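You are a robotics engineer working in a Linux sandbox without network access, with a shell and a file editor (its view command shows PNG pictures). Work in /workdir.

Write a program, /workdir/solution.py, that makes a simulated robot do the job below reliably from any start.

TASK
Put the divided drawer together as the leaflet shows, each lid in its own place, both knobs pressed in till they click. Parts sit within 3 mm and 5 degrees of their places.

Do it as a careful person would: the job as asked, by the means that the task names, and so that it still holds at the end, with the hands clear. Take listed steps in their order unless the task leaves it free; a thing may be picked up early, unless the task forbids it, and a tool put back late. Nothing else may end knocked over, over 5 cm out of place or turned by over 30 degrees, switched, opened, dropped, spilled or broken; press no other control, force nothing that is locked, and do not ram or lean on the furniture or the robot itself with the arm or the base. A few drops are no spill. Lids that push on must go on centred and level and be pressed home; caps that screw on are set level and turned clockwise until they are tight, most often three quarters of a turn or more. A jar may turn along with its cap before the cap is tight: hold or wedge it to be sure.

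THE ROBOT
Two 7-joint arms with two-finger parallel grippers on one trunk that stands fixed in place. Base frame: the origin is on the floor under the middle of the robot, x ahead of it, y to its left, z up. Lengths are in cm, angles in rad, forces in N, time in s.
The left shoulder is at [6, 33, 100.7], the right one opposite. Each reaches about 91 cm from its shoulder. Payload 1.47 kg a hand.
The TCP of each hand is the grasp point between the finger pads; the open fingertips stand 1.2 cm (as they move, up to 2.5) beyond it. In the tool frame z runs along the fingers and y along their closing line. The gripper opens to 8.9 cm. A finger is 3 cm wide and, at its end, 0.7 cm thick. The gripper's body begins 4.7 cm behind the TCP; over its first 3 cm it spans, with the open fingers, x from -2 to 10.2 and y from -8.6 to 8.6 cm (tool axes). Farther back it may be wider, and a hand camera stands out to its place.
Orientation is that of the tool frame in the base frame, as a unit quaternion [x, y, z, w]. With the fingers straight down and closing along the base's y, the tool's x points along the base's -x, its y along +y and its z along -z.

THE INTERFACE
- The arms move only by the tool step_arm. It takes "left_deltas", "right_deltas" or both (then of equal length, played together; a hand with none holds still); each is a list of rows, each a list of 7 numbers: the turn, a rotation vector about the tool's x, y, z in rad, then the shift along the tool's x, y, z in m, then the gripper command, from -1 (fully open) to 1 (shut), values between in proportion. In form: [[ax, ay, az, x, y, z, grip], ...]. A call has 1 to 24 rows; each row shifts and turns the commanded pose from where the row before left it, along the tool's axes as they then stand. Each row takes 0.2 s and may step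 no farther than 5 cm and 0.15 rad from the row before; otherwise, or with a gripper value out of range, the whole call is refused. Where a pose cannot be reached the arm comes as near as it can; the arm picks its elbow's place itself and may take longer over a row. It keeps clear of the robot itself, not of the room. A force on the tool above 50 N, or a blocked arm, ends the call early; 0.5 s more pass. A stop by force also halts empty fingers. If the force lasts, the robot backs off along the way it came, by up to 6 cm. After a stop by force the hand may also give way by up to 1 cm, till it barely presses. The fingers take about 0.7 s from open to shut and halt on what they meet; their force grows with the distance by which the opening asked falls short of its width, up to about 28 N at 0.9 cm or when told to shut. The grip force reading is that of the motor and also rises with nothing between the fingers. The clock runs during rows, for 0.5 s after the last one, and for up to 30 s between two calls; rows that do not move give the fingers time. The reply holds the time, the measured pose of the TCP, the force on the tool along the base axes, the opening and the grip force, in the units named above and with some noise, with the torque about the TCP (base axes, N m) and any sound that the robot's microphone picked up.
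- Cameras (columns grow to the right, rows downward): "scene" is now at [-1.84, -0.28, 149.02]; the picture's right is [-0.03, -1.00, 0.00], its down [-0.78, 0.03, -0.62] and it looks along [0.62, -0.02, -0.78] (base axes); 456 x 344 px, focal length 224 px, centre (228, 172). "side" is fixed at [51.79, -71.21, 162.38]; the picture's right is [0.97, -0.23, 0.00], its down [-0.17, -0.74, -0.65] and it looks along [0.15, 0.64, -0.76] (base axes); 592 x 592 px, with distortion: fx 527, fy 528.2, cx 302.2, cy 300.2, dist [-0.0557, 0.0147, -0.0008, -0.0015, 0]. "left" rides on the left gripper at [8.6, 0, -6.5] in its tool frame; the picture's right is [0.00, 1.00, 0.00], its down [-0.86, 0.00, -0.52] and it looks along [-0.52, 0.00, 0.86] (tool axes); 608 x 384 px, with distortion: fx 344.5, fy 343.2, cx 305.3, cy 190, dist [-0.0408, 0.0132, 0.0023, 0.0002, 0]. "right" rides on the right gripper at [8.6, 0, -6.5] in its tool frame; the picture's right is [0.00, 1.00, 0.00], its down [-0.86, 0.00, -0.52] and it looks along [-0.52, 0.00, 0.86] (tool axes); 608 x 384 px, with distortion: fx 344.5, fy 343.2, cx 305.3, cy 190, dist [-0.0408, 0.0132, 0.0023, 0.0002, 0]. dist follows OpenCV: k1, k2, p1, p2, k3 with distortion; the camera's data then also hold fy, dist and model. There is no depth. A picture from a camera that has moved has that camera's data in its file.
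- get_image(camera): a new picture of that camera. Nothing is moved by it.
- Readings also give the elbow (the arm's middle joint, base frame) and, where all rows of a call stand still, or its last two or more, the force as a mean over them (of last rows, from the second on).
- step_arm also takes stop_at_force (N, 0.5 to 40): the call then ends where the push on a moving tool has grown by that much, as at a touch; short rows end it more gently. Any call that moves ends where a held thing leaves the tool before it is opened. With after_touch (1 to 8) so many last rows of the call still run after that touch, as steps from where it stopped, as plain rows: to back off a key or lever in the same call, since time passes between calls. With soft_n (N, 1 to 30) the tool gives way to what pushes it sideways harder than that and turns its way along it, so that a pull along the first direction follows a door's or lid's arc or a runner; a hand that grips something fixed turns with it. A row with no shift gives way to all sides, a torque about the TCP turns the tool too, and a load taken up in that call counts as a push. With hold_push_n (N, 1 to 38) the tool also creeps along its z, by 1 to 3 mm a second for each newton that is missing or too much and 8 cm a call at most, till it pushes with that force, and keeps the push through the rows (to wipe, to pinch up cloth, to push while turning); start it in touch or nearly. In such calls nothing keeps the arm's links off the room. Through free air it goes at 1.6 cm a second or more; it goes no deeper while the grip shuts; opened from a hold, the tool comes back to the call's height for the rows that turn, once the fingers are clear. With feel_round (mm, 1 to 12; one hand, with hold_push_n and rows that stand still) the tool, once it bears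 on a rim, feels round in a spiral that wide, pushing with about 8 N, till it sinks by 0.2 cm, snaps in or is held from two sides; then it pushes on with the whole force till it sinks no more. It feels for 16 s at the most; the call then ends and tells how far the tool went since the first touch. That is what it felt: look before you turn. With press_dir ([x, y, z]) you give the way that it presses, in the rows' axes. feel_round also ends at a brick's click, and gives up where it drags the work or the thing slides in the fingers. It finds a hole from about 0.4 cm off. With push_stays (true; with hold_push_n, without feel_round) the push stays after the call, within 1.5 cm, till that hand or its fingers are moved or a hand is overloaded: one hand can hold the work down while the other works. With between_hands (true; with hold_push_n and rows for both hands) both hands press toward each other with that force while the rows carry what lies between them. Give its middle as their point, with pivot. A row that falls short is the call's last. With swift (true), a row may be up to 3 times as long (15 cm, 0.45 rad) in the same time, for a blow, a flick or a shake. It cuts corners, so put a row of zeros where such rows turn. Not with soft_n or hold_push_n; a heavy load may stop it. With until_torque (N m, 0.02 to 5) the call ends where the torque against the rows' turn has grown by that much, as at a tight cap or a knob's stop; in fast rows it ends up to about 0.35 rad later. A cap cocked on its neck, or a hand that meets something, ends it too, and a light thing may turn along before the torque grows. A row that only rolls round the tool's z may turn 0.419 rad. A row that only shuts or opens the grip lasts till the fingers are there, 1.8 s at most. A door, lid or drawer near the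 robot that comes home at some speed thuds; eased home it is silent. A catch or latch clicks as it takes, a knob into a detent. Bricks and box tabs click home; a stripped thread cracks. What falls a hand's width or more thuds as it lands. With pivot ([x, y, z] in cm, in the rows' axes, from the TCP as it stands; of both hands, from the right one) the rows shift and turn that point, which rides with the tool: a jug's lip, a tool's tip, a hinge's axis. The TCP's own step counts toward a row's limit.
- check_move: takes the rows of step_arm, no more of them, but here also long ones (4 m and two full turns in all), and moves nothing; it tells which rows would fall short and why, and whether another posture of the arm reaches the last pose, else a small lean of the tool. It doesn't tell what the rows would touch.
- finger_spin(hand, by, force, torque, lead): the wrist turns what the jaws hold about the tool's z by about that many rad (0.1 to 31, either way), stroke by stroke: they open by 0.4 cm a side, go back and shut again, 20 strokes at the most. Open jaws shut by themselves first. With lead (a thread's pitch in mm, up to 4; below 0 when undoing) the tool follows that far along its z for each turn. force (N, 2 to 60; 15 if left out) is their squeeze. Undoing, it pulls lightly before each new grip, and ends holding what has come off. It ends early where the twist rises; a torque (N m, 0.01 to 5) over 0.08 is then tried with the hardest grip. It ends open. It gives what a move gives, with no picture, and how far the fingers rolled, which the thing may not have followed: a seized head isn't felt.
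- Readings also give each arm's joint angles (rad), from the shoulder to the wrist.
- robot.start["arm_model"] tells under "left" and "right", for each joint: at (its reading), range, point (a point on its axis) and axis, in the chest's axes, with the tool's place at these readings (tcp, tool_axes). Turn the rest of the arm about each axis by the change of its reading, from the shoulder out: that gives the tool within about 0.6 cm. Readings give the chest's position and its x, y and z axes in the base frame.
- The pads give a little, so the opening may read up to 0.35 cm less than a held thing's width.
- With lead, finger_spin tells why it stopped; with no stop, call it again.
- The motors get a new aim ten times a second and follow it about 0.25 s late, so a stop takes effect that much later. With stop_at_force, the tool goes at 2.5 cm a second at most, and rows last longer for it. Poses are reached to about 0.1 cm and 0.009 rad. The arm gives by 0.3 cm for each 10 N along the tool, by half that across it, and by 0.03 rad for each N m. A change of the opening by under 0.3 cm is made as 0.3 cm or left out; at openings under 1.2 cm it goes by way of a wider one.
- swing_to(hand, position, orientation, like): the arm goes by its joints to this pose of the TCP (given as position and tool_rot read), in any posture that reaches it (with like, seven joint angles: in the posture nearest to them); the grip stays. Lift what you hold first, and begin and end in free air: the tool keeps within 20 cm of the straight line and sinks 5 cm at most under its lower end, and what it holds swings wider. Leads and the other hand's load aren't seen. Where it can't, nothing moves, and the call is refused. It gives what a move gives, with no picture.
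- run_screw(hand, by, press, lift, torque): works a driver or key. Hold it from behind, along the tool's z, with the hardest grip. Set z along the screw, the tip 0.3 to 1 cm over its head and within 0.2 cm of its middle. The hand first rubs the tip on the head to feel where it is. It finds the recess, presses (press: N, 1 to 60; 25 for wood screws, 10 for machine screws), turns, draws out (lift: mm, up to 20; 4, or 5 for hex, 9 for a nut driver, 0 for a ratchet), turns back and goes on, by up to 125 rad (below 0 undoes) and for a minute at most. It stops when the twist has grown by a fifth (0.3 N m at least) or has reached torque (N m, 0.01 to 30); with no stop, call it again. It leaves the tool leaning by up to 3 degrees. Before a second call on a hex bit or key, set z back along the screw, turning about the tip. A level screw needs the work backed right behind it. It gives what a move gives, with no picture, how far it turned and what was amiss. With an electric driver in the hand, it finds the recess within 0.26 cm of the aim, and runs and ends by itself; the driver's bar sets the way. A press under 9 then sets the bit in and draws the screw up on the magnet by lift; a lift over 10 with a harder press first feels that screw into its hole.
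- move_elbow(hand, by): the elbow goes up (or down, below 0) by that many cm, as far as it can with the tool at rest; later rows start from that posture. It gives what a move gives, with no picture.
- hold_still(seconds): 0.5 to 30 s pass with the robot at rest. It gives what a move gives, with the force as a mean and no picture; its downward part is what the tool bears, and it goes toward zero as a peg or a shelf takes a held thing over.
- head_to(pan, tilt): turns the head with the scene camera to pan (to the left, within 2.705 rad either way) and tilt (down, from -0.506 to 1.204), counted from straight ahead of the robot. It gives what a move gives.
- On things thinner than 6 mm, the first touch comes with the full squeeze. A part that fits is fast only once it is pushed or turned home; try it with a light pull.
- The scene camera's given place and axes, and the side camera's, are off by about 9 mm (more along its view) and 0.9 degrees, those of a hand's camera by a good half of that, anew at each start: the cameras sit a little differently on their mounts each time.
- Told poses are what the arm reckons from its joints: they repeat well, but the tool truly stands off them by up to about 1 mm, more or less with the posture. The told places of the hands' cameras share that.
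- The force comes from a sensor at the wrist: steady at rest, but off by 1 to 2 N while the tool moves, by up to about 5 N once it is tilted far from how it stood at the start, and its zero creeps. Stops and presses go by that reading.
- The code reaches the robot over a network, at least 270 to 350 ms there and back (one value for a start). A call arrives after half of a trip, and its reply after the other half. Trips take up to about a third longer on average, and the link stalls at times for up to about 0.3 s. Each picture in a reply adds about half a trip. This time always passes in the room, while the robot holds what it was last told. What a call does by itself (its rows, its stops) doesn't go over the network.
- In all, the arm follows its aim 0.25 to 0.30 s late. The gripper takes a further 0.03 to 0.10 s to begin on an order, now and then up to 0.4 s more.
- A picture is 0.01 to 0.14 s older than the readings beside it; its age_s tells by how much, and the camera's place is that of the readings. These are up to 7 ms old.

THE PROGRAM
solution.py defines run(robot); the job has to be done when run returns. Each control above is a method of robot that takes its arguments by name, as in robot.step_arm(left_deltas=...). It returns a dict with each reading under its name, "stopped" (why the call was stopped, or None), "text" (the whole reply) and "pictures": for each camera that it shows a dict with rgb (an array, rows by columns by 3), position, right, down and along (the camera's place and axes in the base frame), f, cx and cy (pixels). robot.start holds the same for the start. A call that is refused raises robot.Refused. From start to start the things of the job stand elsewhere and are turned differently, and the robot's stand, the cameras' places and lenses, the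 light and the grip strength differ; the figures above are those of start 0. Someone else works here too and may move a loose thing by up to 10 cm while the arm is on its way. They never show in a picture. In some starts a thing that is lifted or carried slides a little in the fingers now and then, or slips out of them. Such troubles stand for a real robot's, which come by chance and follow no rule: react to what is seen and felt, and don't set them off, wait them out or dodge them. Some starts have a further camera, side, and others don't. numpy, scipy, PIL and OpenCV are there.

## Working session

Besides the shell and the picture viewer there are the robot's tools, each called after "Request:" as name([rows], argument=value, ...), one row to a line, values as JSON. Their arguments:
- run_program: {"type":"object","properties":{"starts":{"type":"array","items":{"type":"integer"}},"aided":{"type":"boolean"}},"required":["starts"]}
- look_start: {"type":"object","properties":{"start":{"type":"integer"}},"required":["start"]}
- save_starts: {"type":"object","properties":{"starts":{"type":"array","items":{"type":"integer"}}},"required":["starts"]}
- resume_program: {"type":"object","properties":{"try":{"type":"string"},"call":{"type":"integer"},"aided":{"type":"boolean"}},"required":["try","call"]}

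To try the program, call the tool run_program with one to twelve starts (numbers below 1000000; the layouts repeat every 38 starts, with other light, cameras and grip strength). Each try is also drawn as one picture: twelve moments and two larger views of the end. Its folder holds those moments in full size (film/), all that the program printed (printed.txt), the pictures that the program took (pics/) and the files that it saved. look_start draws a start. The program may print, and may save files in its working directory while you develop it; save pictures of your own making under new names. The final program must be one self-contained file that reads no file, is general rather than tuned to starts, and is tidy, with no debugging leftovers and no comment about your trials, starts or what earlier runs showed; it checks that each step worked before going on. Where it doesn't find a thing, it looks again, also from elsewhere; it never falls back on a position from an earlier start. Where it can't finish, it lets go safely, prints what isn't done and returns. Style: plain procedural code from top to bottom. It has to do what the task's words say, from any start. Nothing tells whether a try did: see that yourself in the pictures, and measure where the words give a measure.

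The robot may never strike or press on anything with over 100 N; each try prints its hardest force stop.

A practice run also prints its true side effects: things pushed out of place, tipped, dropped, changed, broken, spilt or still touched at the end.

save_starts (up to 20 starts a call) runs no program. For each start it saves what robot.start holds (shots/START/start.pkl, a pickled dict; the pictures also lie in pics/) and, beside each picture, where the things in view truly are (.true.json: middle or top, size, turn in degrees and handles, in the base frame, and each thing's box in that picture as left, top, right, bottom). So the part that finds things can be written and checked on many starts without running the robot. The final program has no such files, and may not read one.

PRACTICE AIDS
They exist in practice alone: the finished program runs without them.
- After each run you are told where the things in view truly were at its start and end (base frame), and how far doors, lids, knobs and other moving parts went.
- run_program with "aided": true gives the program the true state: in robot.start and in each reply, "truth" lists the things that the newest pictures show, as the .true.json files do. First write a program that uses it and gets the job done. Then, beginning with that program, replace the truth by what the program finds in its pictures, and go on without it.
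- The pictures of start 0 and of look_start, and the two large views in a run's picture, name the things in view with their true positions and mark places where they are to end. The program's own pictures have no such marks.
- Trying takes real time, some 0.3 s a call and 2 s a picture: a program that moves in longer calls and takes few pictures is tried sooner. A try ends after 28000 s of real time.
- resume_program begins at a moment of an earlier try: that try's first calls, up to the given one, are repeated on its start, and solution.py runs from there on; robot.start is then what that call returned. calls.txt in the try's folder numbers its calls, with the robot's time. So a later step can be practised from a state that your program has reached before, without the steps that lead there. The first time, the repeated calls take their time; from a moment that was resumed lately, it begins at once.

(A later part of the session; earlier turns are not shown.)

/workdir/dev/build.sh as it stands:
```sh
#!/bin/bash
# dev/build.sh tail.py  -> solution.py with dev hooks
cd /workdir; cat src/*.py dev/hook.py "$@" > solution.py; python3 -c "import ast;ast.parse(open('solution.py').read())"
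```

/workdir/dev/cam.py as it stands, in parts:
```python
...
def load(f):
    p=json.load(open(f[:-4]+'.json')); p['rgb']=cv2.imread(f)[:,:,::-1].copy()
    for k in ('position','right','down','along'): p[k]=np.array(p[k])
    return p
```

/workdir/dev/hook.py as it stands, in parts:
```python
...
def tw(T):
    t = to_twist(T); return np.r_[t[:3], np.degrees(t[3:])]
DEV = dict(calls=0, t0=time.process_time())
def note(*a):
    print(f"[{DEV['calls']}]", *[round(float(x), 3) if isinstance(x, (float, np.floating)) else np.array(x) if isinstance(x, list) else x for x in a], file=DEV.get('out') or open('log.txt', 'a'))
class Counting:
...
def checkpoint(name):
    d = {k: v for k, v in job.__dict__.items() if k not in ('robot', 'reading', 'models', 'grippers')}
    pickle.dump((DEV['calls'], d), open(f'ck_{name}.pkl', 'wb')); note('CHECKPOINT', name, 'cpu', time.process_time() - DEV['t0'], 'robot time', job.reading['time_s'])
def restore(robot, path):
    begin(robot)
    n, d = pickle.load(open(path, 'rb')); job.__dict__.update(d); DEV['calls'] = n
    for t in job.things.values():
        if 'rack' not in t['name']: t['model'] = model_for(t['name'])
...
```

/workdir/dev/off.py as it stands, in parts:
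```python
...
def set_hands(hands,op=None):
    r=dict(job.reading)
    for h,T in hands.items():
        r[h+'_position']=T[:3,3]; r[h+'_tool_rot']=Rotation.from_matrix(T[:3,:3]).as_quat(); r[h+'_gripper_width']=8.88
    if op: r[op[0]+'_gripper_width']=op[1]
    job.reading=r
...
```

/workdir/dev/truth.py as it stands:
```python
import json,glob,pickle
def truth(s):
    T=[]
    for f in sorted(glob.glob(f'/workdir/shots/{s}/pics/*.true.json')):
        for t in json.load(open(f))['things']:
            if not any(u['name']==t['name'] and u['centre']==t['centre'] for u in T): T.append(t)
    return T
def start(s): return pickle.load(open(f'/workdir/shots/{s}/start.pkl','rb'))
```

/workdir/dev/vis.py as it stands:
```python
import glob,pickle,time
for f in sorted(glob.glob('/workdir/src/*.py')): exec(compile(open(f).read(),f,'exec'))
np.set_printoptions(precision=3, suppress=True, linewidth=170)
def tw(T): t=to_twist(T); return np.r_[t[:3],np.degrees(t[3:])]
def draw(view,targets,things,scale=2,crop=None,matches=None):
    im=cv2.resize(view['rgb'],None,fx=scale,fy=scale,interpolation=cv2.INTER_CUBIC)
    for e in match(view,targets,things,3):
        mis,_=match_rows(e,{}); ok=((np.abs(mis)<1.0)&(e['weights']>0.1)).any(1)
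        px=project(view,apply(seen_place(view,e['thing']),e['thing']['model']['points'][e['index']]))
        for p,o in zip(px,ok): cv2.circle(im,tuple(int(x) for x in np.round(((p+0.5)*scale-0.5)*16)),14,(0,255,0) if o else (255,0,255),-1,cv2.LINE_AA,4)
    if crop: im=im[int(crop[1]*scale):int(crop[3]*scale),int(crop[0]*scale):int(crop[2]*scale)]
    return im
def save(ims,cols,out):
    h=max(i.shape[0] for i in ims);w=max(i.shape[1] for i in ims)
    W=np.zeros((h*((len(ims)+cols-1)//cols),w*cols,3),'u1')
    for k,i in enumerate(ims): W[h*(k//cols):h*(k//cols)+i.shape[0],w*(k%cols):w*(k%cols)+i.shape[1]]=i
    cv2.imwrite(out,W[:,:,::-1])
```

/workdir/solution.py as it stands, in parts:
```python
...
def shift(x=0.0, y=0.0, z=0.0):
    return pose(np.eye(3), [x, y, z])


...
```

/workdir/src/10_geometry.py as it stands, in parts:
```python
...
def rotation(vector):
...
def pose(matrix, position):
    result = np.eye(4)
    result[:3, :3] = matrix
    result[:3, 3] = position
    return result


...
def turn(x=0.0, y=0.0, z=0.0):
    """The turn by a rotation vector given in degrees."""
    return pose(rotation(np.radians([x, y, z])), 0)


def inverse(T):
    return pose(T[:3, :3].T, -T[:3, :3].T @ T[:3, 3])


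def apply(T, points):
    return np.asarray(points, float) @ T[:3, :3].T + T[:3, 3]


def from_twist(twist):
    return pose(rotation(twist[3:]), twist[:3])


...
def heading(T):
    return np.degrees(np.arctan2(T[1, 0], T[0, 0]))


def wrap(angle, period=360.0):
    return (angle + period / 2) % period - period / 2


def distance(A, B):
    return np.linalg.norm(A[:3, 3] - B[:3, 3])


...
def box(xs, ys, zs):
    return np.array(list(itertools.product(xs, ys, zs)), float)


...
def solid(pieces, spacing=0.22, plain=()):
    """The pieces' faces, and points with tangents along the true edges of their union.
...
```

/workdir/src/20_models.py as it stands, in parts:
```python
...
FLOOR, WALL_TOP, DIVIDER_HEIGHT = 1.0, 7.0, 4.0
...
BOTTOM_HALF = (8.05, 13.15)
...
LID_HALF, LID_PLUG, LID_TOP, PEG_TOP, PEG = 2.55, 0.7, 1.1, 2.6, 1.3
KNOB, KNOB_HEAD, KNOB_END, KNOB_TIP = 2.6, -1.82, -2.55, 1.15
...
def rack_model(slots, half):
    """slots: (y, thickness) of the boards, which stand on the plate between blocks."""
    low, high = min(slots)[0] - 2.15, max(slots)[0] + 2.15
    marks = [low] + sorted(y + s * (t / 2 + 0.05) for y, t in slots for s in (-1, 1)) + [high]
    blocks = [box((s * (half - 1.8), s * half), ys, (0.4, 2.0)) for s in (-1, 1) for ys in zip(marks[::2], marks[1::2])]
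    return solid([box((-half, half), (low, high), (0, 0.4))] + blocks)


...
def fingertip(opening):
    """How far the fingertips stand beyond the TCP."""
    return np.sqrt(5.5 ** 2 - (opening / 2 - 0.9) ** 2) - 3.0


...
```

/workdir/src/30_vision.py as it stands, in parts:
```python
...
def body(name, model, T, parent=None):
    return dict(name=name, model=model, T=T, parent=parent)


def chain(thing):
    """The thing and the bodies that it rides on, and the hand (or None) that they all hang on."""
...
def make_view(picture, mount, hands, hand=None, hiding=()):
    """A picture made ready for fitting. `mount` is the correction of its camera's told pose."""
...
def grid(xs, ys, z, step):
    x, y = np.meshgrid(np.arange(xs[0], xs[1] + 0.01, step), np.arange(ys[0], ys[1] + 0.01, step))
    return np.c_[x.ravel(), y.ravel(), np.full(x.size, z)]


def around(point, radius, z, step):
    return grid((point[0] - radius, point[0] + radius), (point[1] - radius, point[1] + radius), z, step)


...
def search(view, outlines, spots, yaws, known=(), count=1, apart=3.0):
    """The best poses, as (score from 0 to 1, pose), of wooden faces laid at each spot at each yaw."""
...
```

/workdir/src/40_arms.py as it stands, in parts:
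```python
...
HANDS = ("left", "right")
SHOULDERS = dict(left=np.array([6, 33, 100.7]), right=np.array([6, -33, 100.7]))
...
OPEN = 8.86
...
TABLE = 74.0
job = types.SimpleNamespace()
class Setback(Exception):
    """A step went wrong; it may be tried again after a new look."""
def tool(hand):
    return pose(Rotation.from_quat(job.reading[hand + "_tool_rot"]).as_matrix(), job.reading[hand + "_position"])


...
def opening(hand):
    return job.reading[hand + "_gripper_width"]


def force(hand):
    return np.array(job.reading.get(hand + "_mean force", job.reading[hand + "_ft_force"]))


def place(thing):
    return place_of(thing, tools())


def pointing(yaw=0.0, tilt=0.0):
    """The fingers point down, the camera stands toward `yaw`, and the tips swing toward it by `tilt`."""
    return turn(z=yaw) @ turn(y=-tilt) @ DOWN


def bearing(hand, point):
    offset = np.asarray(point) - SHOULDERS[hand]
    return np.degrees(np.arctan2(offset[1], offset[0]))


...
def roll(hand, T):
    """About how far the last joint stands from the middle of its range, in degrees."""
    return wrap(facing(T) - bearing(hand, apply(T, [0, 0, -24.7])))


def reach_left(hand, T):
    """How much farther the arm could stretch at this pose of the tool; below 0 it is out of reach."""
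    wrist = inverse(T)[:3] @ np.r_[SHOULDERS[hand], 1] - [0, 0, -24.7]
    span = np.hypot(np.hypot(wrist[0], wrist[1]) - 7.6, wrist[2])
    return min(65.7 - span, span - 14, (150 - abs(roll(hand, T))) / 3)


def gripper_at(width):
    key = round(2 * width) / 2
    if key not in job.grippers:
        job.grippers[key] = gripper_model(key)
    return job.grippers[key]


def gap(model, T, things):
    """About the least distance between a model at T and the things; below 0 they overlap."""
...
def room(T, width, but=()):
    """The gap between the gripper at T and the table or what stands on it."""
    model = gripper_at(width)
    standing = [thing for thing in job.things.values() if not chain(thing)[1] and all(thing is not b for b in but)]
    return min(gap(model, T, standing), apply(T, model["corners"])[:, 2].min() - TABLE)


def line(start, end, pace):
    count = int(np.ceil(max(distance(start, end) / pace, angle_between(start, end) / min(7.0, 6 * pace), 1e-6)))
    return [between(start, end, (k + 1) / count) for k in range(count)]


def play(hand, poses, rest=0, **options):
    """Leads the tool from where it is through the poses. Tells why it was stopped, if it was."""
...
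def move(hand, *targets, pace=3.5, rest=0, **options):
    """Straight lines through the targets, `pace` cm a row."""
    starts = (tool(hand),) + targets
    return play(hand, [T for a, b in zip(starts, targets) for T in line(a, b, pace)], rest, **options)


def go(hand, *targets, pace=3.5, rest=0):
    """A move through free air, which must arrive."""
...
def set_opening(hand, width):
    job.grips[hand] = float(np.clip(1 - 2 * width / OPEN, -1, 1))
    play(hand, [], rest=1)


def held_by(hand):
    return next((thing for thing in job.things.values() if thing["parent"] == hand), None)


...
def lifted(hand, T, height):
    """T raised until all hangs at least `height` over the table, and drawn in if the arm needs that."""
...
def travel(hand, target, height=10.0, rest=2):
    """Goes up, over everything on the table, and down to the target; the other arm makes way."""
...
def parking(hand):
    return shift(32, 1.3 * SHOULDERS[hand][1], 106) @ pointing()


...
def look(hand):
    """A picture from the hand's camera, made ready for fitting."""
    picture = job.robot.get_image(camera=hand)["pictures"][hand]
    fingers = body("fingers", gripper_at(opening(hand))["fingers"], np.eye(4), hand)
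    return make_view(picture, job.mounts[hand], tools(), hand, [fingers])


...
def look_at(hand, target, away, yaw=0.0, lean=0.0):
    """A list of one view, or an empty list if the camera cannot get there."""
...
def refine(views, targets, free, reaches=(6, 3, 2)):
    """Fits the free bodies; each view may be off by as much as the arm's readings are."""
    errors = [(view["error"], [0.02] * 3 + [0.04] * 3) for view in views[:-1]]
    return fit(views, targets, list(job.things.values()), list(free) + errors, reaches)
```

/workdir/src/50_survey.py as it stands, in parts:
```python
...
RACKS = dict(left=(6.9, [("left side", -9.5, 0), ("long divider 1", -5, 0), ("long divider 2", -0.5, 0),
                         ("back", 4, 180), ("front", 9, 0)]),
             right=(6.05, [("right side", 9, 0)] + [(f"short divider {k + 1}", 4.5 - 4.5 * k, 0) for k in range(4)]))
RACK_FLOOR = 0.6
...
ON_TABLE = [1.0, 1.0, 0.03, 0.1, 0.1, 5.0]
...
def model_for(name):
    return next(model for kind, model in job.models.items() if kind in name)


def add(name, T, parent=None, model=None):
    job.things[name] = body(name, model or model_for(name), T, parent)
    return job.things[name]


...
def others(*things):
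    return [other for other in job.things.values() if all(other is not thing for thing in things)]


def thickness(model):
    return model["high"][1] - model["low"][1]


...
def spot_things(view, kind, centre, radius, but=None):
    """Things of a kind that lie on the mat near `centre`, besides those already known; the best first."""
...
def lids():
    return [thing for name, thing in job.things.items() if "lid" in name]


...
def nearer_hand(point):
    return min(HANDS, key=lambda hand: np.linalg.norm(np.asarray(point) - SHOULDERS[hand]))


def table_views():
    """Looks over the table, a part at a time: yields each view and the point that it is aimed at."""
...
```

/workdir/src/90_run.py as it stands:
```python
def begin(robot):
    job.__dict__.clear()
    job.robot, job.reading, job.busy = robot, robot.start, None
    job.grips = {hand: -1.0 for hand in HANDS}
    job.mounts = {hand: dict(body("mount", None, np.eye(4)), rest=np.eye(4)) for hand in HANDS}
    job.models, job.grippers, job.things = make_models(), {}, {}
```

```bash
cd /workdir
cat > dev/r3.py <<'E'
def run(robot):
    restore(Counting(robot), '/workdir/runs/009_start12/ck_survey.pkl')
    h = 'left'
    travel(h, shift(45, 10, 88) @ pointing(-90))
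    def st(row, n=1):
        job.reading = job.robot.step_arm(left_deltas=[list(row) + [-1]] * n + [[0] * 6 + [-1]])
        note(np.array(job.reading['left_position']), np.array(job.reading['left_tool_rot']), np.array(job.reading['left_joint angles']))
    note('z small')
    for i in range(12): st([0, 0, 0, 0, 0, 0.0003])
    note('z 0.25')
    for i in range(8): st([0, 0, 0, 0, 0, 0.0025])
    note('x small')
    for i in range(12): st([0, 0, 0, 0.0003, 0, 0])
    note('y 0.25')
    for i in range(6): st([0, 0, 0, 0, 0.0025, 0])
    note('rz 0.02')
    for i in range(6): st([0, 0, 0.02, 0, 0, 0])
    note('rx 0.02')
    for i in range(4): st([0.02, 0, 0, 0, 0, 0])
E
dev/build.sh dev/r3.py
```

```text
(no output)
```

Request:
resume_program(try="009_start12", call=42)

```text
start 12: the program ran to its end; ended at 182 s after 49 calls; force stops 0; side effects: none; picture: runs/010_start12/film.png
truly, at the start (base frame, cm): drawer bottom middle [54.3, 15.6, 74.5], turned 6.0 degrees; left drawer side middle [47.7, 28.5, 78.1], turned -90.0 degrees; right drawer side middle [50.7, -16.5, 78.1], turned -90.0 degrees; drawer back middle [47.0, 42.0, 77.6], turned 0.0 degrees; oak drawer front middle [47.0, 47.0, 78.1], turned 0.0 degrees; long divider middle [47.0, 37.5, 76.6], turned 0.0 degrees; long divider middle [47.0, 33.0, 76.6], turned 0.0 degrees; short divider middle [50.0, -21.0, 76.6], turned 0.0 degrees; short divider middle [50.0, -25.5, 76.6], turned 0.0 degrees; short divider middle [50.0, -30.0, 76.6], turned 0.0 degrees; short divider middle [50.0, -34.5, 76.6], turned 0.0 degrees; walnut lid middle [35.5, -25.6, 75.3], turned 115.0 degrees; maple lid middle [35.7, -39.1, 75.3], turned 173.0 degrees; cherry lid middle [45.9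, -47.2, 75.3], turned 149.0 degrees; walnut knob middle [33.1, -7.9, 76.9], turned -90.0 degrees; walnut knob middle [33.1, -13.1, 76.9], turned -90.0 degrees
truly, at the end (base frame, cm): drawer bottom middle [54.3, 15.6, 74.5], turned 6.0 degrees; left drawer side middle [47.7, 28.5, 78.1], turned -90.0 degrees; right drawer side middle [50.7, -16.5, 78.1], turned -90.0 degrees; drawer back middle [47.0, 42.0, 77.6], turned 0.0 degrees; oak drawer front middle [47.0, 47.0, 78.1], turned 0.0 degrees; long divider middle [47.0, 37.5, 76.6], turned 0.0 degrees; long divider middle [47.0, 33.0, 76.6], turned 0.0 degrees; short divider middle [50.0, -21.0, 76.6], turned 0.0 degrees; short divider middle [50.0, -25.5, 76.6], turned 0.0 degrees; short divider middle [50.0, -30.0, 76.6], turned 0.0 degrees; short divider middle [50.0, -34.5, 76.6], turned 0.0 degrees; walnut lid middle [35.5, -25.6, 75.3], turned 115.0 degrees; maple lid middle [35.7, -39.1, 75.3], turned 173.0 degrees; cherry lid middle [45.9, -47.2, 75.3], turned 149.0 degrees; walnut knob middle [33.1, -7.9, 76.9], turned -90.0 degrees; walnut knob middle [33.1, -13.1, 76.9], turned -90.0 degrees
```

```bash
cd /workdir; ls runs; cat runs/010*/log.txt
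```

```text
003_start20
004_start20
005_start20
006_start20
007_start20
008_start12
008_start16
009_start12
010_start12
[43] z small
[44] [45.08 10.03 88.05] [ 0.707 -0.707  0.001 -0.002] [ 0.782  0.059 -0.253  2.239  0.016  0.843 -1.051]
[45] [45.08 10.03 88.05] [ 0.707 -0.707  0.001 -0.002] [ 0.782  0.059 -0.253  2.239  0.016  0.843 -1.051]
[46] [45.11 10.03 87.92] [ 0.707 -0.707  0.001 -0.002] [ 0.782  0.063 -0.251  2.239  0.016  0.84  -1.051]
[47] [45.11 10.03 87.94] [ 0.707 -0.707  0.001 -0.002] [ 0.782  0.061 -0.251  2.239  0.016  0.84  -1.051]
[48] [45.11 10.03 87.93] [ 0.707 -0.707  0.001 -0.002] [ 0.782  0.061 -0.251  2.239  0.016  0.84  -1.051]
[49] [45.09 10.04 87.79] [ 0.707 -0.707  0.001 -0.002] [ 0.782  0.065 -0.251  2.241  0.017  0.838 -1.052]
[50] [45.09 10.03 87.8 ] [ 0.707 -0.707  0.001 -0.002] [ 0.782  0.065 -0.251  2.241  0.017  0.838 -1.052]
[51] [45.09 10.03 87.8 ] [ 0.707 -0.707  0.001 -0.002] [ 0.782  0.065 -0.251  2.241  0.017  0.838 -1.052]
[52] [45.09 10.03 87.81] [ 0.707 -0.707  0.001 -0.002] [ 0.782  0.065 -0.251  2.241  0.017  0.838 -1.052]
[53] [45.09 10.03 87.72] [ 0.707 -0.707  0.001 -0.002] [ 0.782  0.066 -0.251  2.243  0.017  0.834 -1.052]
[54] [45.09 10.03 87.72] [ 0.707 -0.707  0.001 -0.002] [ 0.782  0.066 -0.251  2.243  0.017  0.834 -1.052]
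[55] [45.09 10.03 87.72] [ 0.707 -0.707  0.001 -0.002] [ 0.782  0.066 -0.251  2.243  0.017  0.834 -1.052]
[55] z 0.25
[56] [45.14 10.02 87.4 ] [ 0.707 -0.707  0.001 -0.002] [ 0.78   0.072 -0.251  2.244  0.019  0.826 -1.054]
[57] [45.12 10.03 87.21] [ 0.707 -0.707  0.001 -0.002] [ 0.78   0.075 -0.25   2.248  0.021  0.82  -1.054]
[58] [45.1  10.02 86.88] [ 0.707 -0.707  0.    -0.001] [ 0.78   0.08  -0.25   2.251  0.023  0.812 -1.056]
[59] [45.09 10.03 86.66] [ 0.707 -0.707  0.    -0.001] [ 0.778  0.086 -0.25   2.253  0.024  0.805 -1.058]
[60] [45.07 10.04 86.44] [ 0.707 -0.707  0.001 -0.002] [ 0.778  0.089 -0.248  2.257  0.026  0.798 -1.058]
[61] [45.11 10.02 86.18] [ 0.707 -0.707  0.001 -0.002] [ 0.778  0.094 -0.248  2.258  0.028  0.791 -1.059]
[62] [45.09 10.03 85.86] [ 0.707 -0.707  0.001 -0.002] [ 0.777  0.101 -0.248  2.26   0.03   0.782 -1.061]
[63] [45.11 10.03 85.67] [ 0.707 -0.707  0.001 -0.002] [ 0.777  0.105 -0.246  2.264  0.031  0.777 -1.063]
[63] x small
[64] [45.11 10.03 85.68] [ 0.707 -0.707  0.001 -0.002] [ 0.777  0.105 -0.246  2.264  0.031  0.777 -1.063]
[65] [45.11 10.03 85.68] [ 0.707 -0.707  0.001 -0.002] [ 0.777  0.105 -0.246  2.264  0.031  0.777 -1.063]
[66] [45.11  9.92 85.68] [ 0.707 -0.707  0.001 -0.002] [ 0.777  0.106 -0.246  2.262  0.031  0.777 -1.061]
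[67] [45.11  9.93 85.68] [ 0.707 -0.707  0.001 -0.002] [ 0.777  0.105 -0.246  2.262  0.031  0.777 -1.061]
[68] [45.11  9.93 85.68] [ 0.707 -0.707  0.001 -0.002] [ 0.777  0.105 -0.246  2.262  0.031  0.777 -1.061]
[69] [45.11  9.82 85.69] [ 0.707 -0.707  0.001 -0.002] [ 0.778  0.106 -0.244  2.258  0.031  0.777 -1.059]
[70] [45.11  9.83 85.69] [ 0.707 -0.707  0.001 -0.002] [ 0.778  0.106 -0.244  2.258  0.031  0.777 -1.059]
[71] [45.11  9.83 85.69] [ 0.707 -0.707  0.001 -0.002] [ 0.778  0.106 -0.244  2.258  0.031  0.777 -1.059]
[72] [45.11  9.83 85.69] [ 0.707 -0.707  0.001 -0.002] [ 0.778  0.106 -0.244  2.258  0.031  0.777 -1.059]
[73] [45.11  9.72 85.68] [ 0.707 -0.707  0.001 -0.002] [ 0.778  0.108 -0.244  2.257  0.033  0.778 -1.058]
[74] [45.11  9.72 85.68] [ 0.707 -0.707  0.001 -0.002] [ 0.778  0.108 -0.244  2.257  0.033  0.778 -1.058]
[75] [45.11  9.72 85.68] [ 0.707 -0.707  0.001 -0.002] [ 0.778  0.108 -0.244  2.257  0.033  0.778 -1.058]
[75] y 0.25
[76] [44.86  9.73 85.68] [ 0.707 -0.707  0.001 -0.002] [ 0.78   0.101 -0.243  2.265  0.03   0.775 -1.052]
[77] [44.61  9.64 85.67] [-0.707  0.708 -0.001  0.002] [ 0.784  0.096 -0.239  2.272  0.028  0.775 -1.047]
[78] [44.38  9.66 85.65] [ 0.707 -0.707  0.001 -0.002] [ 0.784  0.091 -0.239  2.279  0.026  0.773 -1.044]
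[79] [44.06  9.67 85.69] [ 0.707 -0.707  0.001 -0.002] [ 0.785  0.082 -0.237  2.29   0.023  0.77  -1.037]
[80] [43.82  9.7  85.67] [ 0.707 -0.707  0.001 -0.002] [ 0.787  0.077 -0.236  2.297  0.021  0.768 -1.033]
[81] [43.61  9.7  85.67] [ 0.707 -0.707  0.001 -0.002] [ 0.789  0.07  -0.234  2.306  0.019  0.766 -1.03 ]
[81] rz 0.02
[82] [43.63  9.71 85.67] [-0.699  0.715 -0.001  0.002] [ 0.787  0.07  -0.232  2.306  0.019  0.766 -1.052]
[83] [43.62  9.71 85.67] [-0.693  0.721 -0.001  0.002] [ 0.785  0.07  -0.232  2.306  0.019  0.766 -1.07 ]
[84] [43.62  9.71 85.67] [-0.685  0.729 -0.001  0.002] [ 0.785  0.07  -0.23   2.306  0.019  0.766 -1.093]
[85] [43.62  9.71 85.67] [-0.678  0.735 -0.001  0.002] [ 0.784  0.07  -0.229  2.306  0.017  0.766 -1.11 ]
[86] [43.62  9.71 85.67] [-0.67   0.743 -0.001  0.002] [ 0.782  0.07  -0.227  2.306  0.017  0.766 -1.131]
[87] [43.62  9.71 85.67] [-0.663  0.748 -0.001  0.002] [ 0.78   0.07  -0.227  2.306  0.017  0.766 -1.148]
[87] rx 0.02
[88] [43.59  9.7  85.67] [-0.663  0.748 -0.007  0.008] [ 0.784  0.061 -0.225  2.321  0.002  0.745 -1.133]
[89] [43.58  9.69 85.69] [-0.663  0.748 -0.013  0.015] [ 0.787  0.051 -0.225  2.335 -0.016  0.724 -1.117]
[90] [43.56  9.67 85.67] [-0.663  0.748 -0.022  0.022] [ 0.789  0.04  -0.223  2.356 -0.033  0.695 -1.1  ]
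[91] [43.58  9.68 85.68] [-0.663  0.748 -0.027  0.027] [ 0.791  0.031 -0.222  2.37  -0.052  0.674 -1.082]
```

```bash
cd /workdir
cat > src/60_handling.py <<'E'
# ---------------------------------------------------------------- taking and carrying

def nudge(hand, *offsets, pace=0.15, rest=2, **options):
    """Shifts the tool by each of the offsets (base axes) from where it is, whatever it bears on."""
    return move(hand, *[shift(*offset) @ tool(hand) for offset in offsets], pace=pace, rest=rest, **options)


def touch(hand, offset, push=3.0, pace=0.15):
    """Moves by the offset until something pushes back. Tells whether it did."""
    stopped = nudge(hand, offset, pace=pace, rest=0, stop_at_force=push)
    if stopped and "left the tool" in stopped:
        raise Setback("the part left the fingers")
    return bool(stopped)


def pinch(width, tips, yaw=0.0, tilt=0.0):
    """The tool's pose with the middle of its fingertips at `tips`."""
    return shift(*tips) @ pointing(yaw, tilt) @ shift(z=-fingertip(width))


def grasps_of(thing):
    """The width to grip, and ways to grip as (cost, tool pose in the thing's frame)."""
    model = thing["model"]
    if "lid" in thing["name"]:
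        return PEG, [(tilt / 6 + 0.3 * (yaw % 90 > 0), turn(z=yaw) @ pinch(
            PEG, [0.025 * tilt, 0, LID_TOP + 0.25 + 1.55 * np.sin(np.radians(tilt))], 0, tilt))
            for yaw in range(0, 360, 15) for tilt in (0, 10, 18, 26, 34, 42)]
    if "knob" in thing["name"]:
        return KNOB, [(abs(tilt) / 6, pinch(KNOB, [KNOB_HEAD - 0.1, 0, 0], 0, tilt) @ shift(z=1.1))
                      for tilt in (0, 10, 20, 30)]
    width, top = thickness(model), model["high"][2]
    middle = (model["low"][0] + model["high"][0]) / 2 * ("side" in thing["name"])
    return width, [(abs(tilt) / 8 + abs(along) / 2 + 3.3 - depth,
                    pinch(width, [middle + along, 0, top - depth / 2], yaw, tilt) @ shift(z=depth / 2))
                   for yaw in (0, 180) for tilt in (0, 8, 15, 22, 30, -8, -15, -22, -30)
                   for along in (0, -2.5, 2.5) for depth in (3.3, 2.5, 1.8)]


def plan_grasp(thing, goals, rise):
    """The easiest (cost, hand, grasp, goal) that can take the thing, raise it and set it at one of the goals."""
    width, grasps = grasps_of(thing)
    here, options = place(thing), []
    for hand, (cost, grasp), goal in itertools.product(HANDS, grasps, goals):
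        spare = min(reach_left(hand, shift(z=z) @ T @ grasp) for T, z in ((here, 0), (here, 3), (goal, 0), (goal, rise)))
        if spare > 0.4:
            cost += max(0, 3 - spare) + max(abs(roll(hand, T @ grasp)) for T in (here, goal)) / 120
            options.append((cost, hand, grasp, goal))
    for option in sorted(options, key=lambda option: option[0])[:150]:
        _, _, grasp, goal = option
        if room(here @ grasp, width + 1.6, [thing]) > 0.1 and room(goal @ grasp, width + 0.8, [thing]) > 0.1:
            return option
    return None


def take(hand, thing, grasp):
    """Grips the thing, after a last look at it from just above."""
    width = grasps_of(thing)[0]
    set_opening(hand, OPEN)
    travel(hand, lifted(hand, shift(z=5) @ place(thing) @ grasp, 0))
    before = place(thing)
    refine([look(hand)], [thing], [(thing, play_of(thing))])
    note("take", thing["name"], hand, tw(inverse(before) @ place(thing)), thing["support"], thing["seen"])
    if thing["support"] < 0.5:
        raise Setback(f"the {thing['name']} is not where it was")
    target = place(thing) @ grasp
    set_opening(hand, width + 1.6)
    go(hand, shift(z=3.5) @ target, rest=1)
    if move(hand, target, pace=0.5, stop_at_force=6):
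        nudge(hand, [0, 0, 4], pace=1)
        raise Setback(f"the fingers met something at the {thing['name']}")
    set_opening(hand, 0)
    play(hand, [], rest=2)
    note("gripped", opening(hand), job.reading[hand + "_grasp_force"], force(hand))
    if abs(opening(hand) - width) > 0.35:
        set_opening(hand, width + 1.6)
        nudge(hand, [0, 0, 5], pace=1)
        raise Setback(f"the fingers did not close on the {thing['name']}")
    thing["T"], thing["parent"] = centred(inverse(tool(hand)) @ place(thing), thing), hand


def centred(T, thing):
    """A pose in the tool's frame, as the flat pads square it up."""
    if "lid" in thing["name"]:
        return shift(y=-T[1, 3]) @ T
    across = T[:3, 1] * np.sign(T[1, 1])
    T = pose(rotation(np.cross(across, [0, 1, 0])) @ T[:3, :3], T[:3, 3])
    return shift(y=-T[1, 3]) @ T


def play_of(thing):
    """How far a thing may be off along and about its own axes, where it rests or is held."""
    if thing["parent"] in HANDS:
        if "lid" in thing["name"]:
            return [0.2, 0.2, 0.15, 1.5, 1.5, 5]
        return [0.2, 0.05, 0.15, 0.15, 4 if "knob" in thing["name"] else 0.5, 0.4]
    if thing["parent"] is None:
        return ON_TABLE
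    return [0.4, 0.2, 0.05, 0.4, 3 if "knob" in thing["name"] else 0.1, 0.5]


def let_go(hand, parent=None):
    """Opens the fingers a little and draws them up, clear of the thing."""
    thing = held_by(hand)
    thing["T"], thing["parent"] = (inverse(place(parent)) if parent else np.eye(4)) @ place(thing), parent
    set_opening(hand, grasps_of(thing)[0] + 0.9)
    if nudge(hand, [0, 0, 4.5], pace=0.8, rest=0):
        nudge(hand, [0, 0, 3], pace=0.8, rest=0)
    set_opening(hand, OPEN)


def level(T, z):
    return shift(T[0, 3], T[1, 3], z) @ turn(z=heading(T))


def find_again(thing, kind):
    """Looks for a lid or the bottom where it last lay, and then all over the table."""
    last = place(thing)[:3, 3] * [1, 1, 0] + [0, 0, TABLE]
    hand = job.busy if job.busy and np.linalg.norm(last - SHOULDERS[job.busy]) < 75 else nearer_hand(last)
    nearby = ((view, last) for yaw in (0, 45) for view in look_at(hand, last, 36, bearing(hand, last) / 2 + yaw))
    for view, target in itertools.chain(nearby, table_views()):
        found = spot_things(view, kind, target, 18, thing)
        if found:
            thing["T"], thing["parent"] = min(found, key=lambda other: distance(other["T"], place(thing)))["T"], None
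            return
    raise Setback(f"the {thing['name']} was not found")


# ---------------------------------------------------------------- step 1: the bottom

def drawer_site():
    """Where the drawer is built: between the knobs' holder and the left rack, with its front to the robot."""
    holder, rack = job.things["holder"], job.things["left rack"]
    left, right = rack["T"][1, 3] + rack["model"]["low"][1], holder["T"][1, 3] + holder["model"]["high"][1]
    return shift(holder["T"][0, 3] + 4.5, (left + right) / 2 + 0.6, TABLE)


def work_area():
    return body("work area", solid([box((-13, 20), (-15.3, 15.3), (0, 7))], spacing=1.0), drawer_site())


def move_lid_aside(lid):
    """Sets a lid down on a free spot outside the work area, as near to the drawer as may be."""
    site, holder = drawer_site(), job.things["holder"]["T"]
    left, right = (job.things[hand + " rack"]["T"][1, 3] for hand in HANDS)
    spots = grid(holder[0, 3] + np.array([-1.5, 14]), (right - 21, left + 17.5), TABLE, 1.5)
    obstacles = others(lid) + [work_area()]
    for spot in sorted(spots, key=lambda spot: np.linalg.norm((spot - site[:3, 3]) * [2, 1, 0])):
        if gap(lid["model"], shift(*spot), obstacles) > 2.0:
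            plan = plan_grasp(lid, [shift(*spot) @ turn(z=yaw) for yaw in (0, 90, 180, 270)], 3)
            if plan:
                break
    else:
        raise Setback(f"there is no room to set the {lid['name']} aside")
    _, hand, grasp, goal = plan
    note("aside", lid["name"], hand, tw(goal), plan[0])
    take(hand, lid, grasp)
    travel(hand, shift(z=0.8) @ goal @ inverse(lid["T"]))
    touch(hand, [0, 0, -1.3])
    let_go(hand)
    find_again(lid, "lid")


def bottom_fits(poses, margin=0.5):
    """Whether the bottom, led through the poses, stays on the mat and clear of everything else."""
    bottom = job.things["bottom"]
    edge, rest = drawer_site()[0, 3] - 10, others(bottom)
    margin = min(margin, gap(bottom["model"], bottom["T"], rest) - 0.1)
    edge = min(edge, apply(bottom["T"], bottom["model"]["corners"])[:, 0].min() - 0.1)
    return all(apply(T, bottom["model"]["corners"])[:, 0].min() > edge and gap(bottom["model"], T, rest) > margin
               for T in reversed(poses))


def plan_stroke(poses, contacts, margin):
    """The easiest (hand, tool pose in the bottom's frame) among the contacts that can go through the poses."""
    options = []
    for hand, (cost, contact) in itertools.product(HANDS, contacts):
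        spare = min(reach_left(hand, T @ contact) for T in (poses[0], poses[-1], shift(z=3) @ poses[0]))
        if spare > 0.8:
            options.append((cost + max(0, 4 - spare) + 0.5 * (hand != job.busy), hand, contact))
    for _, hand, contact in sorted(options, key=lambda option: option[0])[:12]:
        if all(gap(gripper_at(OPEN), T @ contact, others(job.things["bottom"])) > margin for T in poses[::2] + poses[-1:]):
            return hand, contact
    return None


def plan_drag(goal):
    """A drag of the bottom in a straight line, with the open fingers pressed on its top."""
    start = job.things["bottom"]["T"]
    poses = [start] + line(start, pose(start[:3, :3], goal), 2.0)
    contacts = [(tilt / 8 + np.hypot(x, y) / 4 + abs(wrap(yaw)) / 90, shift(x, y) @ turn(z=yaw - heading(start)) @
                 pinch(OPEN, [0, 0, FLOOR + 1.55 * np.sin(np.radians(tilt))], 0, tilt))
                for x, y in ((0, 0), (0, 6), (0, -6)) for yaw in range(-90, 91, 30) for tilt in (0, 12, 24, 36)]
    stroke = bottom_fits(poses, 0.2) and plan_stroke(poses, contacts, 0.5)
    return stroke and (*stroke, poses)


def plan_turn(start, angle):
    """A turn of the bottom, with the open fingers pushing near one end of a long edge."""
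    for side in (1, -1):
        pivot = shift(y=-21 * side * np.sign(angle))
        poses = [start @ pivot @ turn(z=a) @ inverse(pivot) for a in np.linspace(0, angle, int(abs(angle) / 2.5) + 2)]
        tips = [side * (BOTTOM_HALF[0] + 1.5), 7 * side * np.sign(angle), 0.35]
        contacts = [(0, pinch(OPEN, tips, yaw)) for yaw in (0, 180)]
        stroke = plan_stroke([start @ shift(x=0.7 * side)] + poses, contacts, 0.4)
        if stroke and bottom_fits(poses[::2] + poses[-1:]):
            yield (*stroke, [start @ shift(x=0.7 * side)] + poses)


def drag_bottom(hand, contact, poses):
    travel(hand, shift(z=1) @ poses[0] @ contact, rest=0)
    if not touch(hand, [0, 0, -1.6], 4, pace=0.2):
        raise Setback("the bottom is not where it was")
    play(hand, [], rest=3, hold_push_n=22)
    move(hand, shift(*(poses[-1] - poses[0])[:3, 3]) @ tool(hand), pace=0.6, rest=1, hold_push_n=22)
    nudge(hand, [0, 0, 2], pace=0.7, rest=0)


def push_bottom(hand, contact, poses):
    travel(hand, shift(z=1.5) @ poses[0] @ contact, rest=0)
    if move(hand, poses[0] @ contact, pace=0.3, stop_at_force=4):
        raise Setback("the bottom is not where it was")
    move(hand, *[T @ contact for T in poses[1:]], pace=0.6, rest=1, stop_at_force=12)
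    move(hand, poses[-1] @ inverse(poses[1]) @ poses[0] @ contact, shift(z=2) @ tool(hand), pace=0.7)


def next_stroke(site):
    """The next push or drag that brings the bottom nearer to the site."""
    start = job.things["bottom"]["T"]
    wanted = -wrap(heading(start), 180)
    if abs(wanted) > 2:
        middle = site[:3, 3] + [5, -1, 0]
        spots = sorted(around(middle, 6, TABLE, 2), key=lambda spot: np.linalg.norm(spot - start[:3, 3]))
        for most in (24, 16, 9, 5):
            angle = np.clip(wanted, -most, most)
            turns = list(plan_turn(start, angle)) or list(plan_turn(start, 0.65 * angle) if abs(angle) > 15 else [])
            if turns:
                return push_bottom, min(turns, key=lambda stroke: np.linalg.norm(stroke[2][-1][:3, 3] - middle))
            for spot in spots:
                there = pose(start[:3, :3], spot)
                if distance(there, start) > 1.5 and bottom_fits([there], 1.0) and any(plan_turn(there, angle)):
                    drag = plan_drag(spot)
                    if drag:
                        return drag_bottom, drag
    else:
        for goal in (site[:3, 3], site[:3, 3] + [6, 0, 0], [start[0, 3], site[1, 3], TABLE]):
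            drag = np.linalg.norm(goal - start[:3, 3]) > 0.3 and plan_drag(goal)
            if drag:
                return drag_bottom, drag
    raise Setback("the bottom is hemmed in")


def lay_bottom():
    """Brings the bottom to the site, square to the racks, since it is too wide to be lifted."""
    bottom, site = job.things["bottom"], drawer_site()
    for lid in lids():
        if gap(lid["model"], lid["T"], [work_area()]) < 0.3:
            move_lid_aside(lid)
    for _ in range(24):
        find_again(bottom, "bottom")
        bottom["T"] = level(bottom["T"], TABLE) @ turn(z=wrap(heading(bottom["T"]), 180) - heading(bottom["T"]))
        note("bottom at", tw(inverse(site) @ bottom["T"]), "cpu", time.process_time() - DEV["t0"])
        if abs(heading(bottom["T"])) < 2.5 and (np.abs(bottom["T"][:2, 3] - site[:2, 3]) < [0.7, 0.35]).all():
            return
        stroke, plan = next_stroke(site)
        note("stroke", stroke.__name__, plan[0], tw(inverse(site) @ plan[2][-1]))
        stroke(*plan)
        bottom["T"] = plan[2][-1]
    raise Setback("the bottom could not be brought to its place")


E
cat > dev/t7.py <<'E'
# offline: simulate the bottom planner on all layouts with true poses
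exec(open('/workdir/dev/off.py').read())
sys.path.insert(0,'/workdir/dev')
from truth import *
LEAF=pickle.load(open('/workdir/dev/leaf.pkl','rb'))
def setup(s):
    T=truth(s); fr=[t for t in T if 'front' in t['name']][0]['centre']; tx,ty=fr[0]-47,fr[1]-47
    job.things={}; set_hands({h:parking(h) for h in HANDS}); job.busy=None
    for h,c in (('left',(47,38)),('right',(50,-25.5))):
        half,slots=RACKS[h]; r=add(h+' rack',shift(c[0]+tx,c[1]+ty,74),model=rack_model([(y,thickness(model_for(k))) for k,y,_ in slots],half))
        for name,y,yaw in slots: add(name,shift(0,y,RACK_FLOOR)@turn(z=yaw),r)
    add('holder',shift(34+tx,-10.5+ty,74)); add('leaflet',LEAF[s])
    for t in T:
        if 'lid' in t['name']: add(t['name'],shift(*t['centre'][:2],74)@turn(z=t['yaw']))
        if 'bottom' in t['name']: add('bottom',shift(*t['centre'][:2],74)@turn(z=wrap(t['yaw']-90,180)))
if __name__=='__main__':
  for s in map(int,sys.argv[1:]) if sys.argv[1:] else range(38):
    setup(s); site=drawer_site(); out=[]; t0=time.time()
    take=lambda *a:None; travel=lambda *a,**k:None; touch=lambda *a,**k:True; let_go=lambda *a:None; find_again=lambda *a:None
    def note(*a):
        if a[0]=='aside': job.things[a[1]]['T']=from_twist(np.r_[a[3][:3],np.radians(a[3][3:])]); out.append(f"{a[1][:3]}:{a[2][0]}({a[3][0]-site[0,3]+38.5:.0f},{a[3][1]-site[1,3]+10.8:.0f})c{a[4]:.1f}")
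        if a[0]=='stroke': out.append(f"{a[1][0]}{a[2][0]}({a[3][0]:.0f},{a[3][1]:.0f},{a[3][5]:.0f})")
    def drag_bottom(h,*a): job.busy=h
    def push_bottom(h,*a): job.busy=h
    try: lay_bottom()
    except Setback as e: out.append('FAIL '+str(e))
    print(s,f'{time.time()-t0:.0f}s',' '.join(out))
E
cat > dev/t8.py <<'E'
exec(open('/workdir/dev/off.py').read())
sys.path.insert(0,'/workdir/dev')
from truth import *
L={}
for s in range(38):
    d=start(s); fr=[t for t in truth(s) if 'front' in t['name']][0]['centre']; model=job.models['leaflet']
    view=make_view(d['pictures']['scene'],body('m',None,np.eye(4)),{})
    spots=grid(fr[0]+np.array([8,32]),fr[1]+np.array([-62,-22]),74,.5)
    _,T=search(view,[(model['points'][::12],model['tangents'][::12],np.zeros((0,3)))],spots,np.arange(-21,22,3))[0]
    L[s]=T; print(s,round(_,2),(tw(T)-[fr[0]-47,fr[1]-47,0,0,0,0])[[0,1,5]].round(0),end='; ')
pickle.dump(L,open('/workdir/dev/leaf.pkl','wb'))
E
python3 dev/t8.py; echo; timeout 550 python3 dev/t7.py
```

```text
0 0.99 [72. -2.  3.]; 1 0.74 [73.  8. -3.]; 2 0.81 [71. 10.  6.]; 3 0.88 [74. 17.  9.]; 4 0.97 [71. -2.  9.]; 5 0.97 [68.  8.  3.]; 6 0.94 [68. 16. -9.]; 7 0.95 [66. -6.  3.]; 8 0.81 [79. 16. -6.]; 9 0.95 [68. 18. -6.]; 10 0.91 [73. -4.  6.]; 11 0.66 [66. 12. 15.]; 12 0.73 [70.  3.  3.]; 13 0.98 [70. -6.  9.]; 14 0.98 [76.  1. -9.]; 15 0.99 [72. -4. 15.]; 16 0.93 [71.  0.  6.]; 17 0.85 [68.  8. -9.]; 18 0.8 [67.  6.  6.]; 19 0.99 [73. 14.  6.]; 20 0.76 [67. -2.  3.]; 21 0.81 [74.  2.  6.]; 22 0.93 [77.  3.  0.]; 23 0.99 [70.  9. -9.]; 24 0.87 [68. 16.  0.]; 25 1.0 [72. -3.  6.]; 26 0.95 [76.  1. -9.]; 27 0.84 [68.  8.  0.]; 28 0.94 [72. -1.  0.]; 29 0.99 [72. -4. -3.]; 30 0.77 [60.  8.  6.]; 31 0.93 [74.  6.  3.]; 32 0.86 [74. -4.  0.]; 33 0.93 [73. -2.  0.]; 34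 0.89 [67. 14.  0.]; 35 0.94 [76. 10.  0.]; 36 0.79 [70. -6.  6.]; 37 0.88 [76. 10. 15.]; 
0 0s pl(15,-7,-39) dl(7,-3,-39) pl(15,-7,-15) dl(11,-3,-15) pl(16,-4,0) dl(0,0,0)
1 0s pl(15,-2,0) dl(0,0,0)
2 0s pl(18,-6,8) pl(21,-6,-0) dl(0,0,0)
3 1s che:l(37,-21)c0.3 dl(0,0,-2)
4 1s dl(5,-7,83) pl(8,1,59) dl(7,-7,59) pl(13,-1,35) dl(11,-3,35) pl(19,0,11) dl(11,-1,11) pl(15,-1,-0) dl(0,0,0)
5 0s dl(7,-7,51) pl(14,-2,27) dl(11,-3,27) pl(19,-1,3) dl(11,-1,3) pl(12,-1,-0) dl(0,0,0)
6 1s pl(7,-1,44) dl(5,-5,44) pl(12,-0,20) dl(9,-1,20) pl(16,0,0) dl(0,0,0)
7 0s pl(10,-0,10) dl(7,-1,10) pl(11,-1,0) dl(0,0,0)
8 1s wal:r(37,-21)c0.1 dl(7,3,-89) pl(9,-6,-65) dr(9,-1,-65) pr(14,-8,-41) dr(11,-5,-41) pr(19,-9,-17) pr(25,-10,0) dr(0,-0,0)
9 2s pl(11,-3,-58) dl(9,-1,-58) pl(13,-5,-43) dl(5,-3,-43) pl(10,-6,-27) dl(7,-1,-27) pl(2,1,-12) pl(6,0,-0) dl(0,0,0)
10 0s pr(20,-4,0) dl(0,0,0)
11 1s che:r(37,-21)c0.2 pl(15,-12,0) dr(6,0,0) dr(0,0,0)
12 1s dl(11,3,-84) pl(14,-5,-60) pl(10,-1,-44) pl(18,-5,-20) dl(11,-5,-20) pl(18,-6,0) dl(0,0,0)
13 1s che:r(37,-21)c2.0 dl(11,-5,19) pl(18,-4,0) dl(0,0,0)
14 0s pl(5,-2,0) dl(0,0,0)
15 2s wal:r(37,-21)c0.4 che:r(37,-28)c0.2 pl(18,-2,0) dl(0,0,0)
16 1s che:l(37,-21)c1.4 dl(11,-3,-13) pl(16,-4,0) dl(0,0,0)
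17 0s pl(13,-8,0) dl(6,0,0) dl(0,0,0)
18 1s dl(9,1,65) pl(6,-4,49) dl(7,-7,49) pl(14,-2,25) dl(9,-3,25) pl(17,-1,1) dl(0,0,1)
19 2s wal:r(37,-30)c0.3 pl(13,-9,-66) dr(11,-1,-66) pl(16,-8,-42) dr(11,-5,-42) pr(19,-9,-18) dr(11,-5,-18) pr(18,-6,0) dr(0,0,0)
20 0s pl(5,-1,0) dl(0,0,0)
21 0s pl(5,-5,47) pl(13,-0,23) pl(18,1,8) dl(11,-1,8) pl(14,-1,0) dl(0,0,0)
22 2s wal:l(36,52)c0.6 che:r(37,-31)c1.0 dl(11,-3,-9) pl(14,-3,0) dl(0,0,0)
23 0s pl(15,-5,-47) dl(11,-3,-47) pl(18,-8,-23) dl(11,-5,-23) pr(19,-7,0) dr(0,0,0)
24 1s che:r(37,-21)c0.3 dl(3,-1,-31) pl(11,-4,-7) pl(14,-4,0) dl(0,0,0)
25 0s pr(21,-3,0) dl(0,0,0)
26 1s pl(15,-11,-64) dl(11,-1,-64) pl(16,-8,-40) pl(24,-12,-16) dl(11,-5,-16) pl(17,-6,-0) dl(0,0,0)
27 1s che:r(37,-21)c0.4 dl(0,0,0)
28 1s dl(9,-1,76) pl(7,-6,60) pl(10,-2,45) dl(11,-5,45) pl(18,-0,21) dl(11,-1,21) pl(18,0,-0) dl(0,0,0)
29 0s pl(12,-3,7) pl(14,-2,-0) dl(0,0,0)
30 3s dl(3,3,-84) dl(5,3,-84) pl(6,-1,-74) dl(5,1,-74) pl(6,-1,-69) FAIL the bottom is hemmed in
31 1s pr(18,-4,66) dr(11,-5,66) pr(14,-0,51) dl(11,-5,51) pl(18,0,27) pl(23,2,11) dl(11,-1,11) pl(15,-1,-0) dl(0,0,0)
32 0s pl(9,-1,0) dl(0,0,0)
33 2s che:l(36,52)c0.5 pl(18,-5,65) dl(11,-5,65) pl(14,-0,50) dl(11,-5,50) pl(18,0,26) pl(23,2,10) dl(11,-1,10) pl(15,-1,0) dl(0,0,0)
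34 0s pl(10,-0,20) pl(17,1,0) dl(0,0,0)
35 0s pl(19,-7,-58) dr(11,-1,-58) pr(17,-7,-34) pr(25,-11,-10) pr(29,-11,-0) dr(0,0,0)
36 0s pl(14,-5,8) pl(17,-5,-0) dl(0,0,0)
37 0s dl(5,-5,34) pl(13,-2,10) pl(17,-1,0) dl(0,0,0)
```

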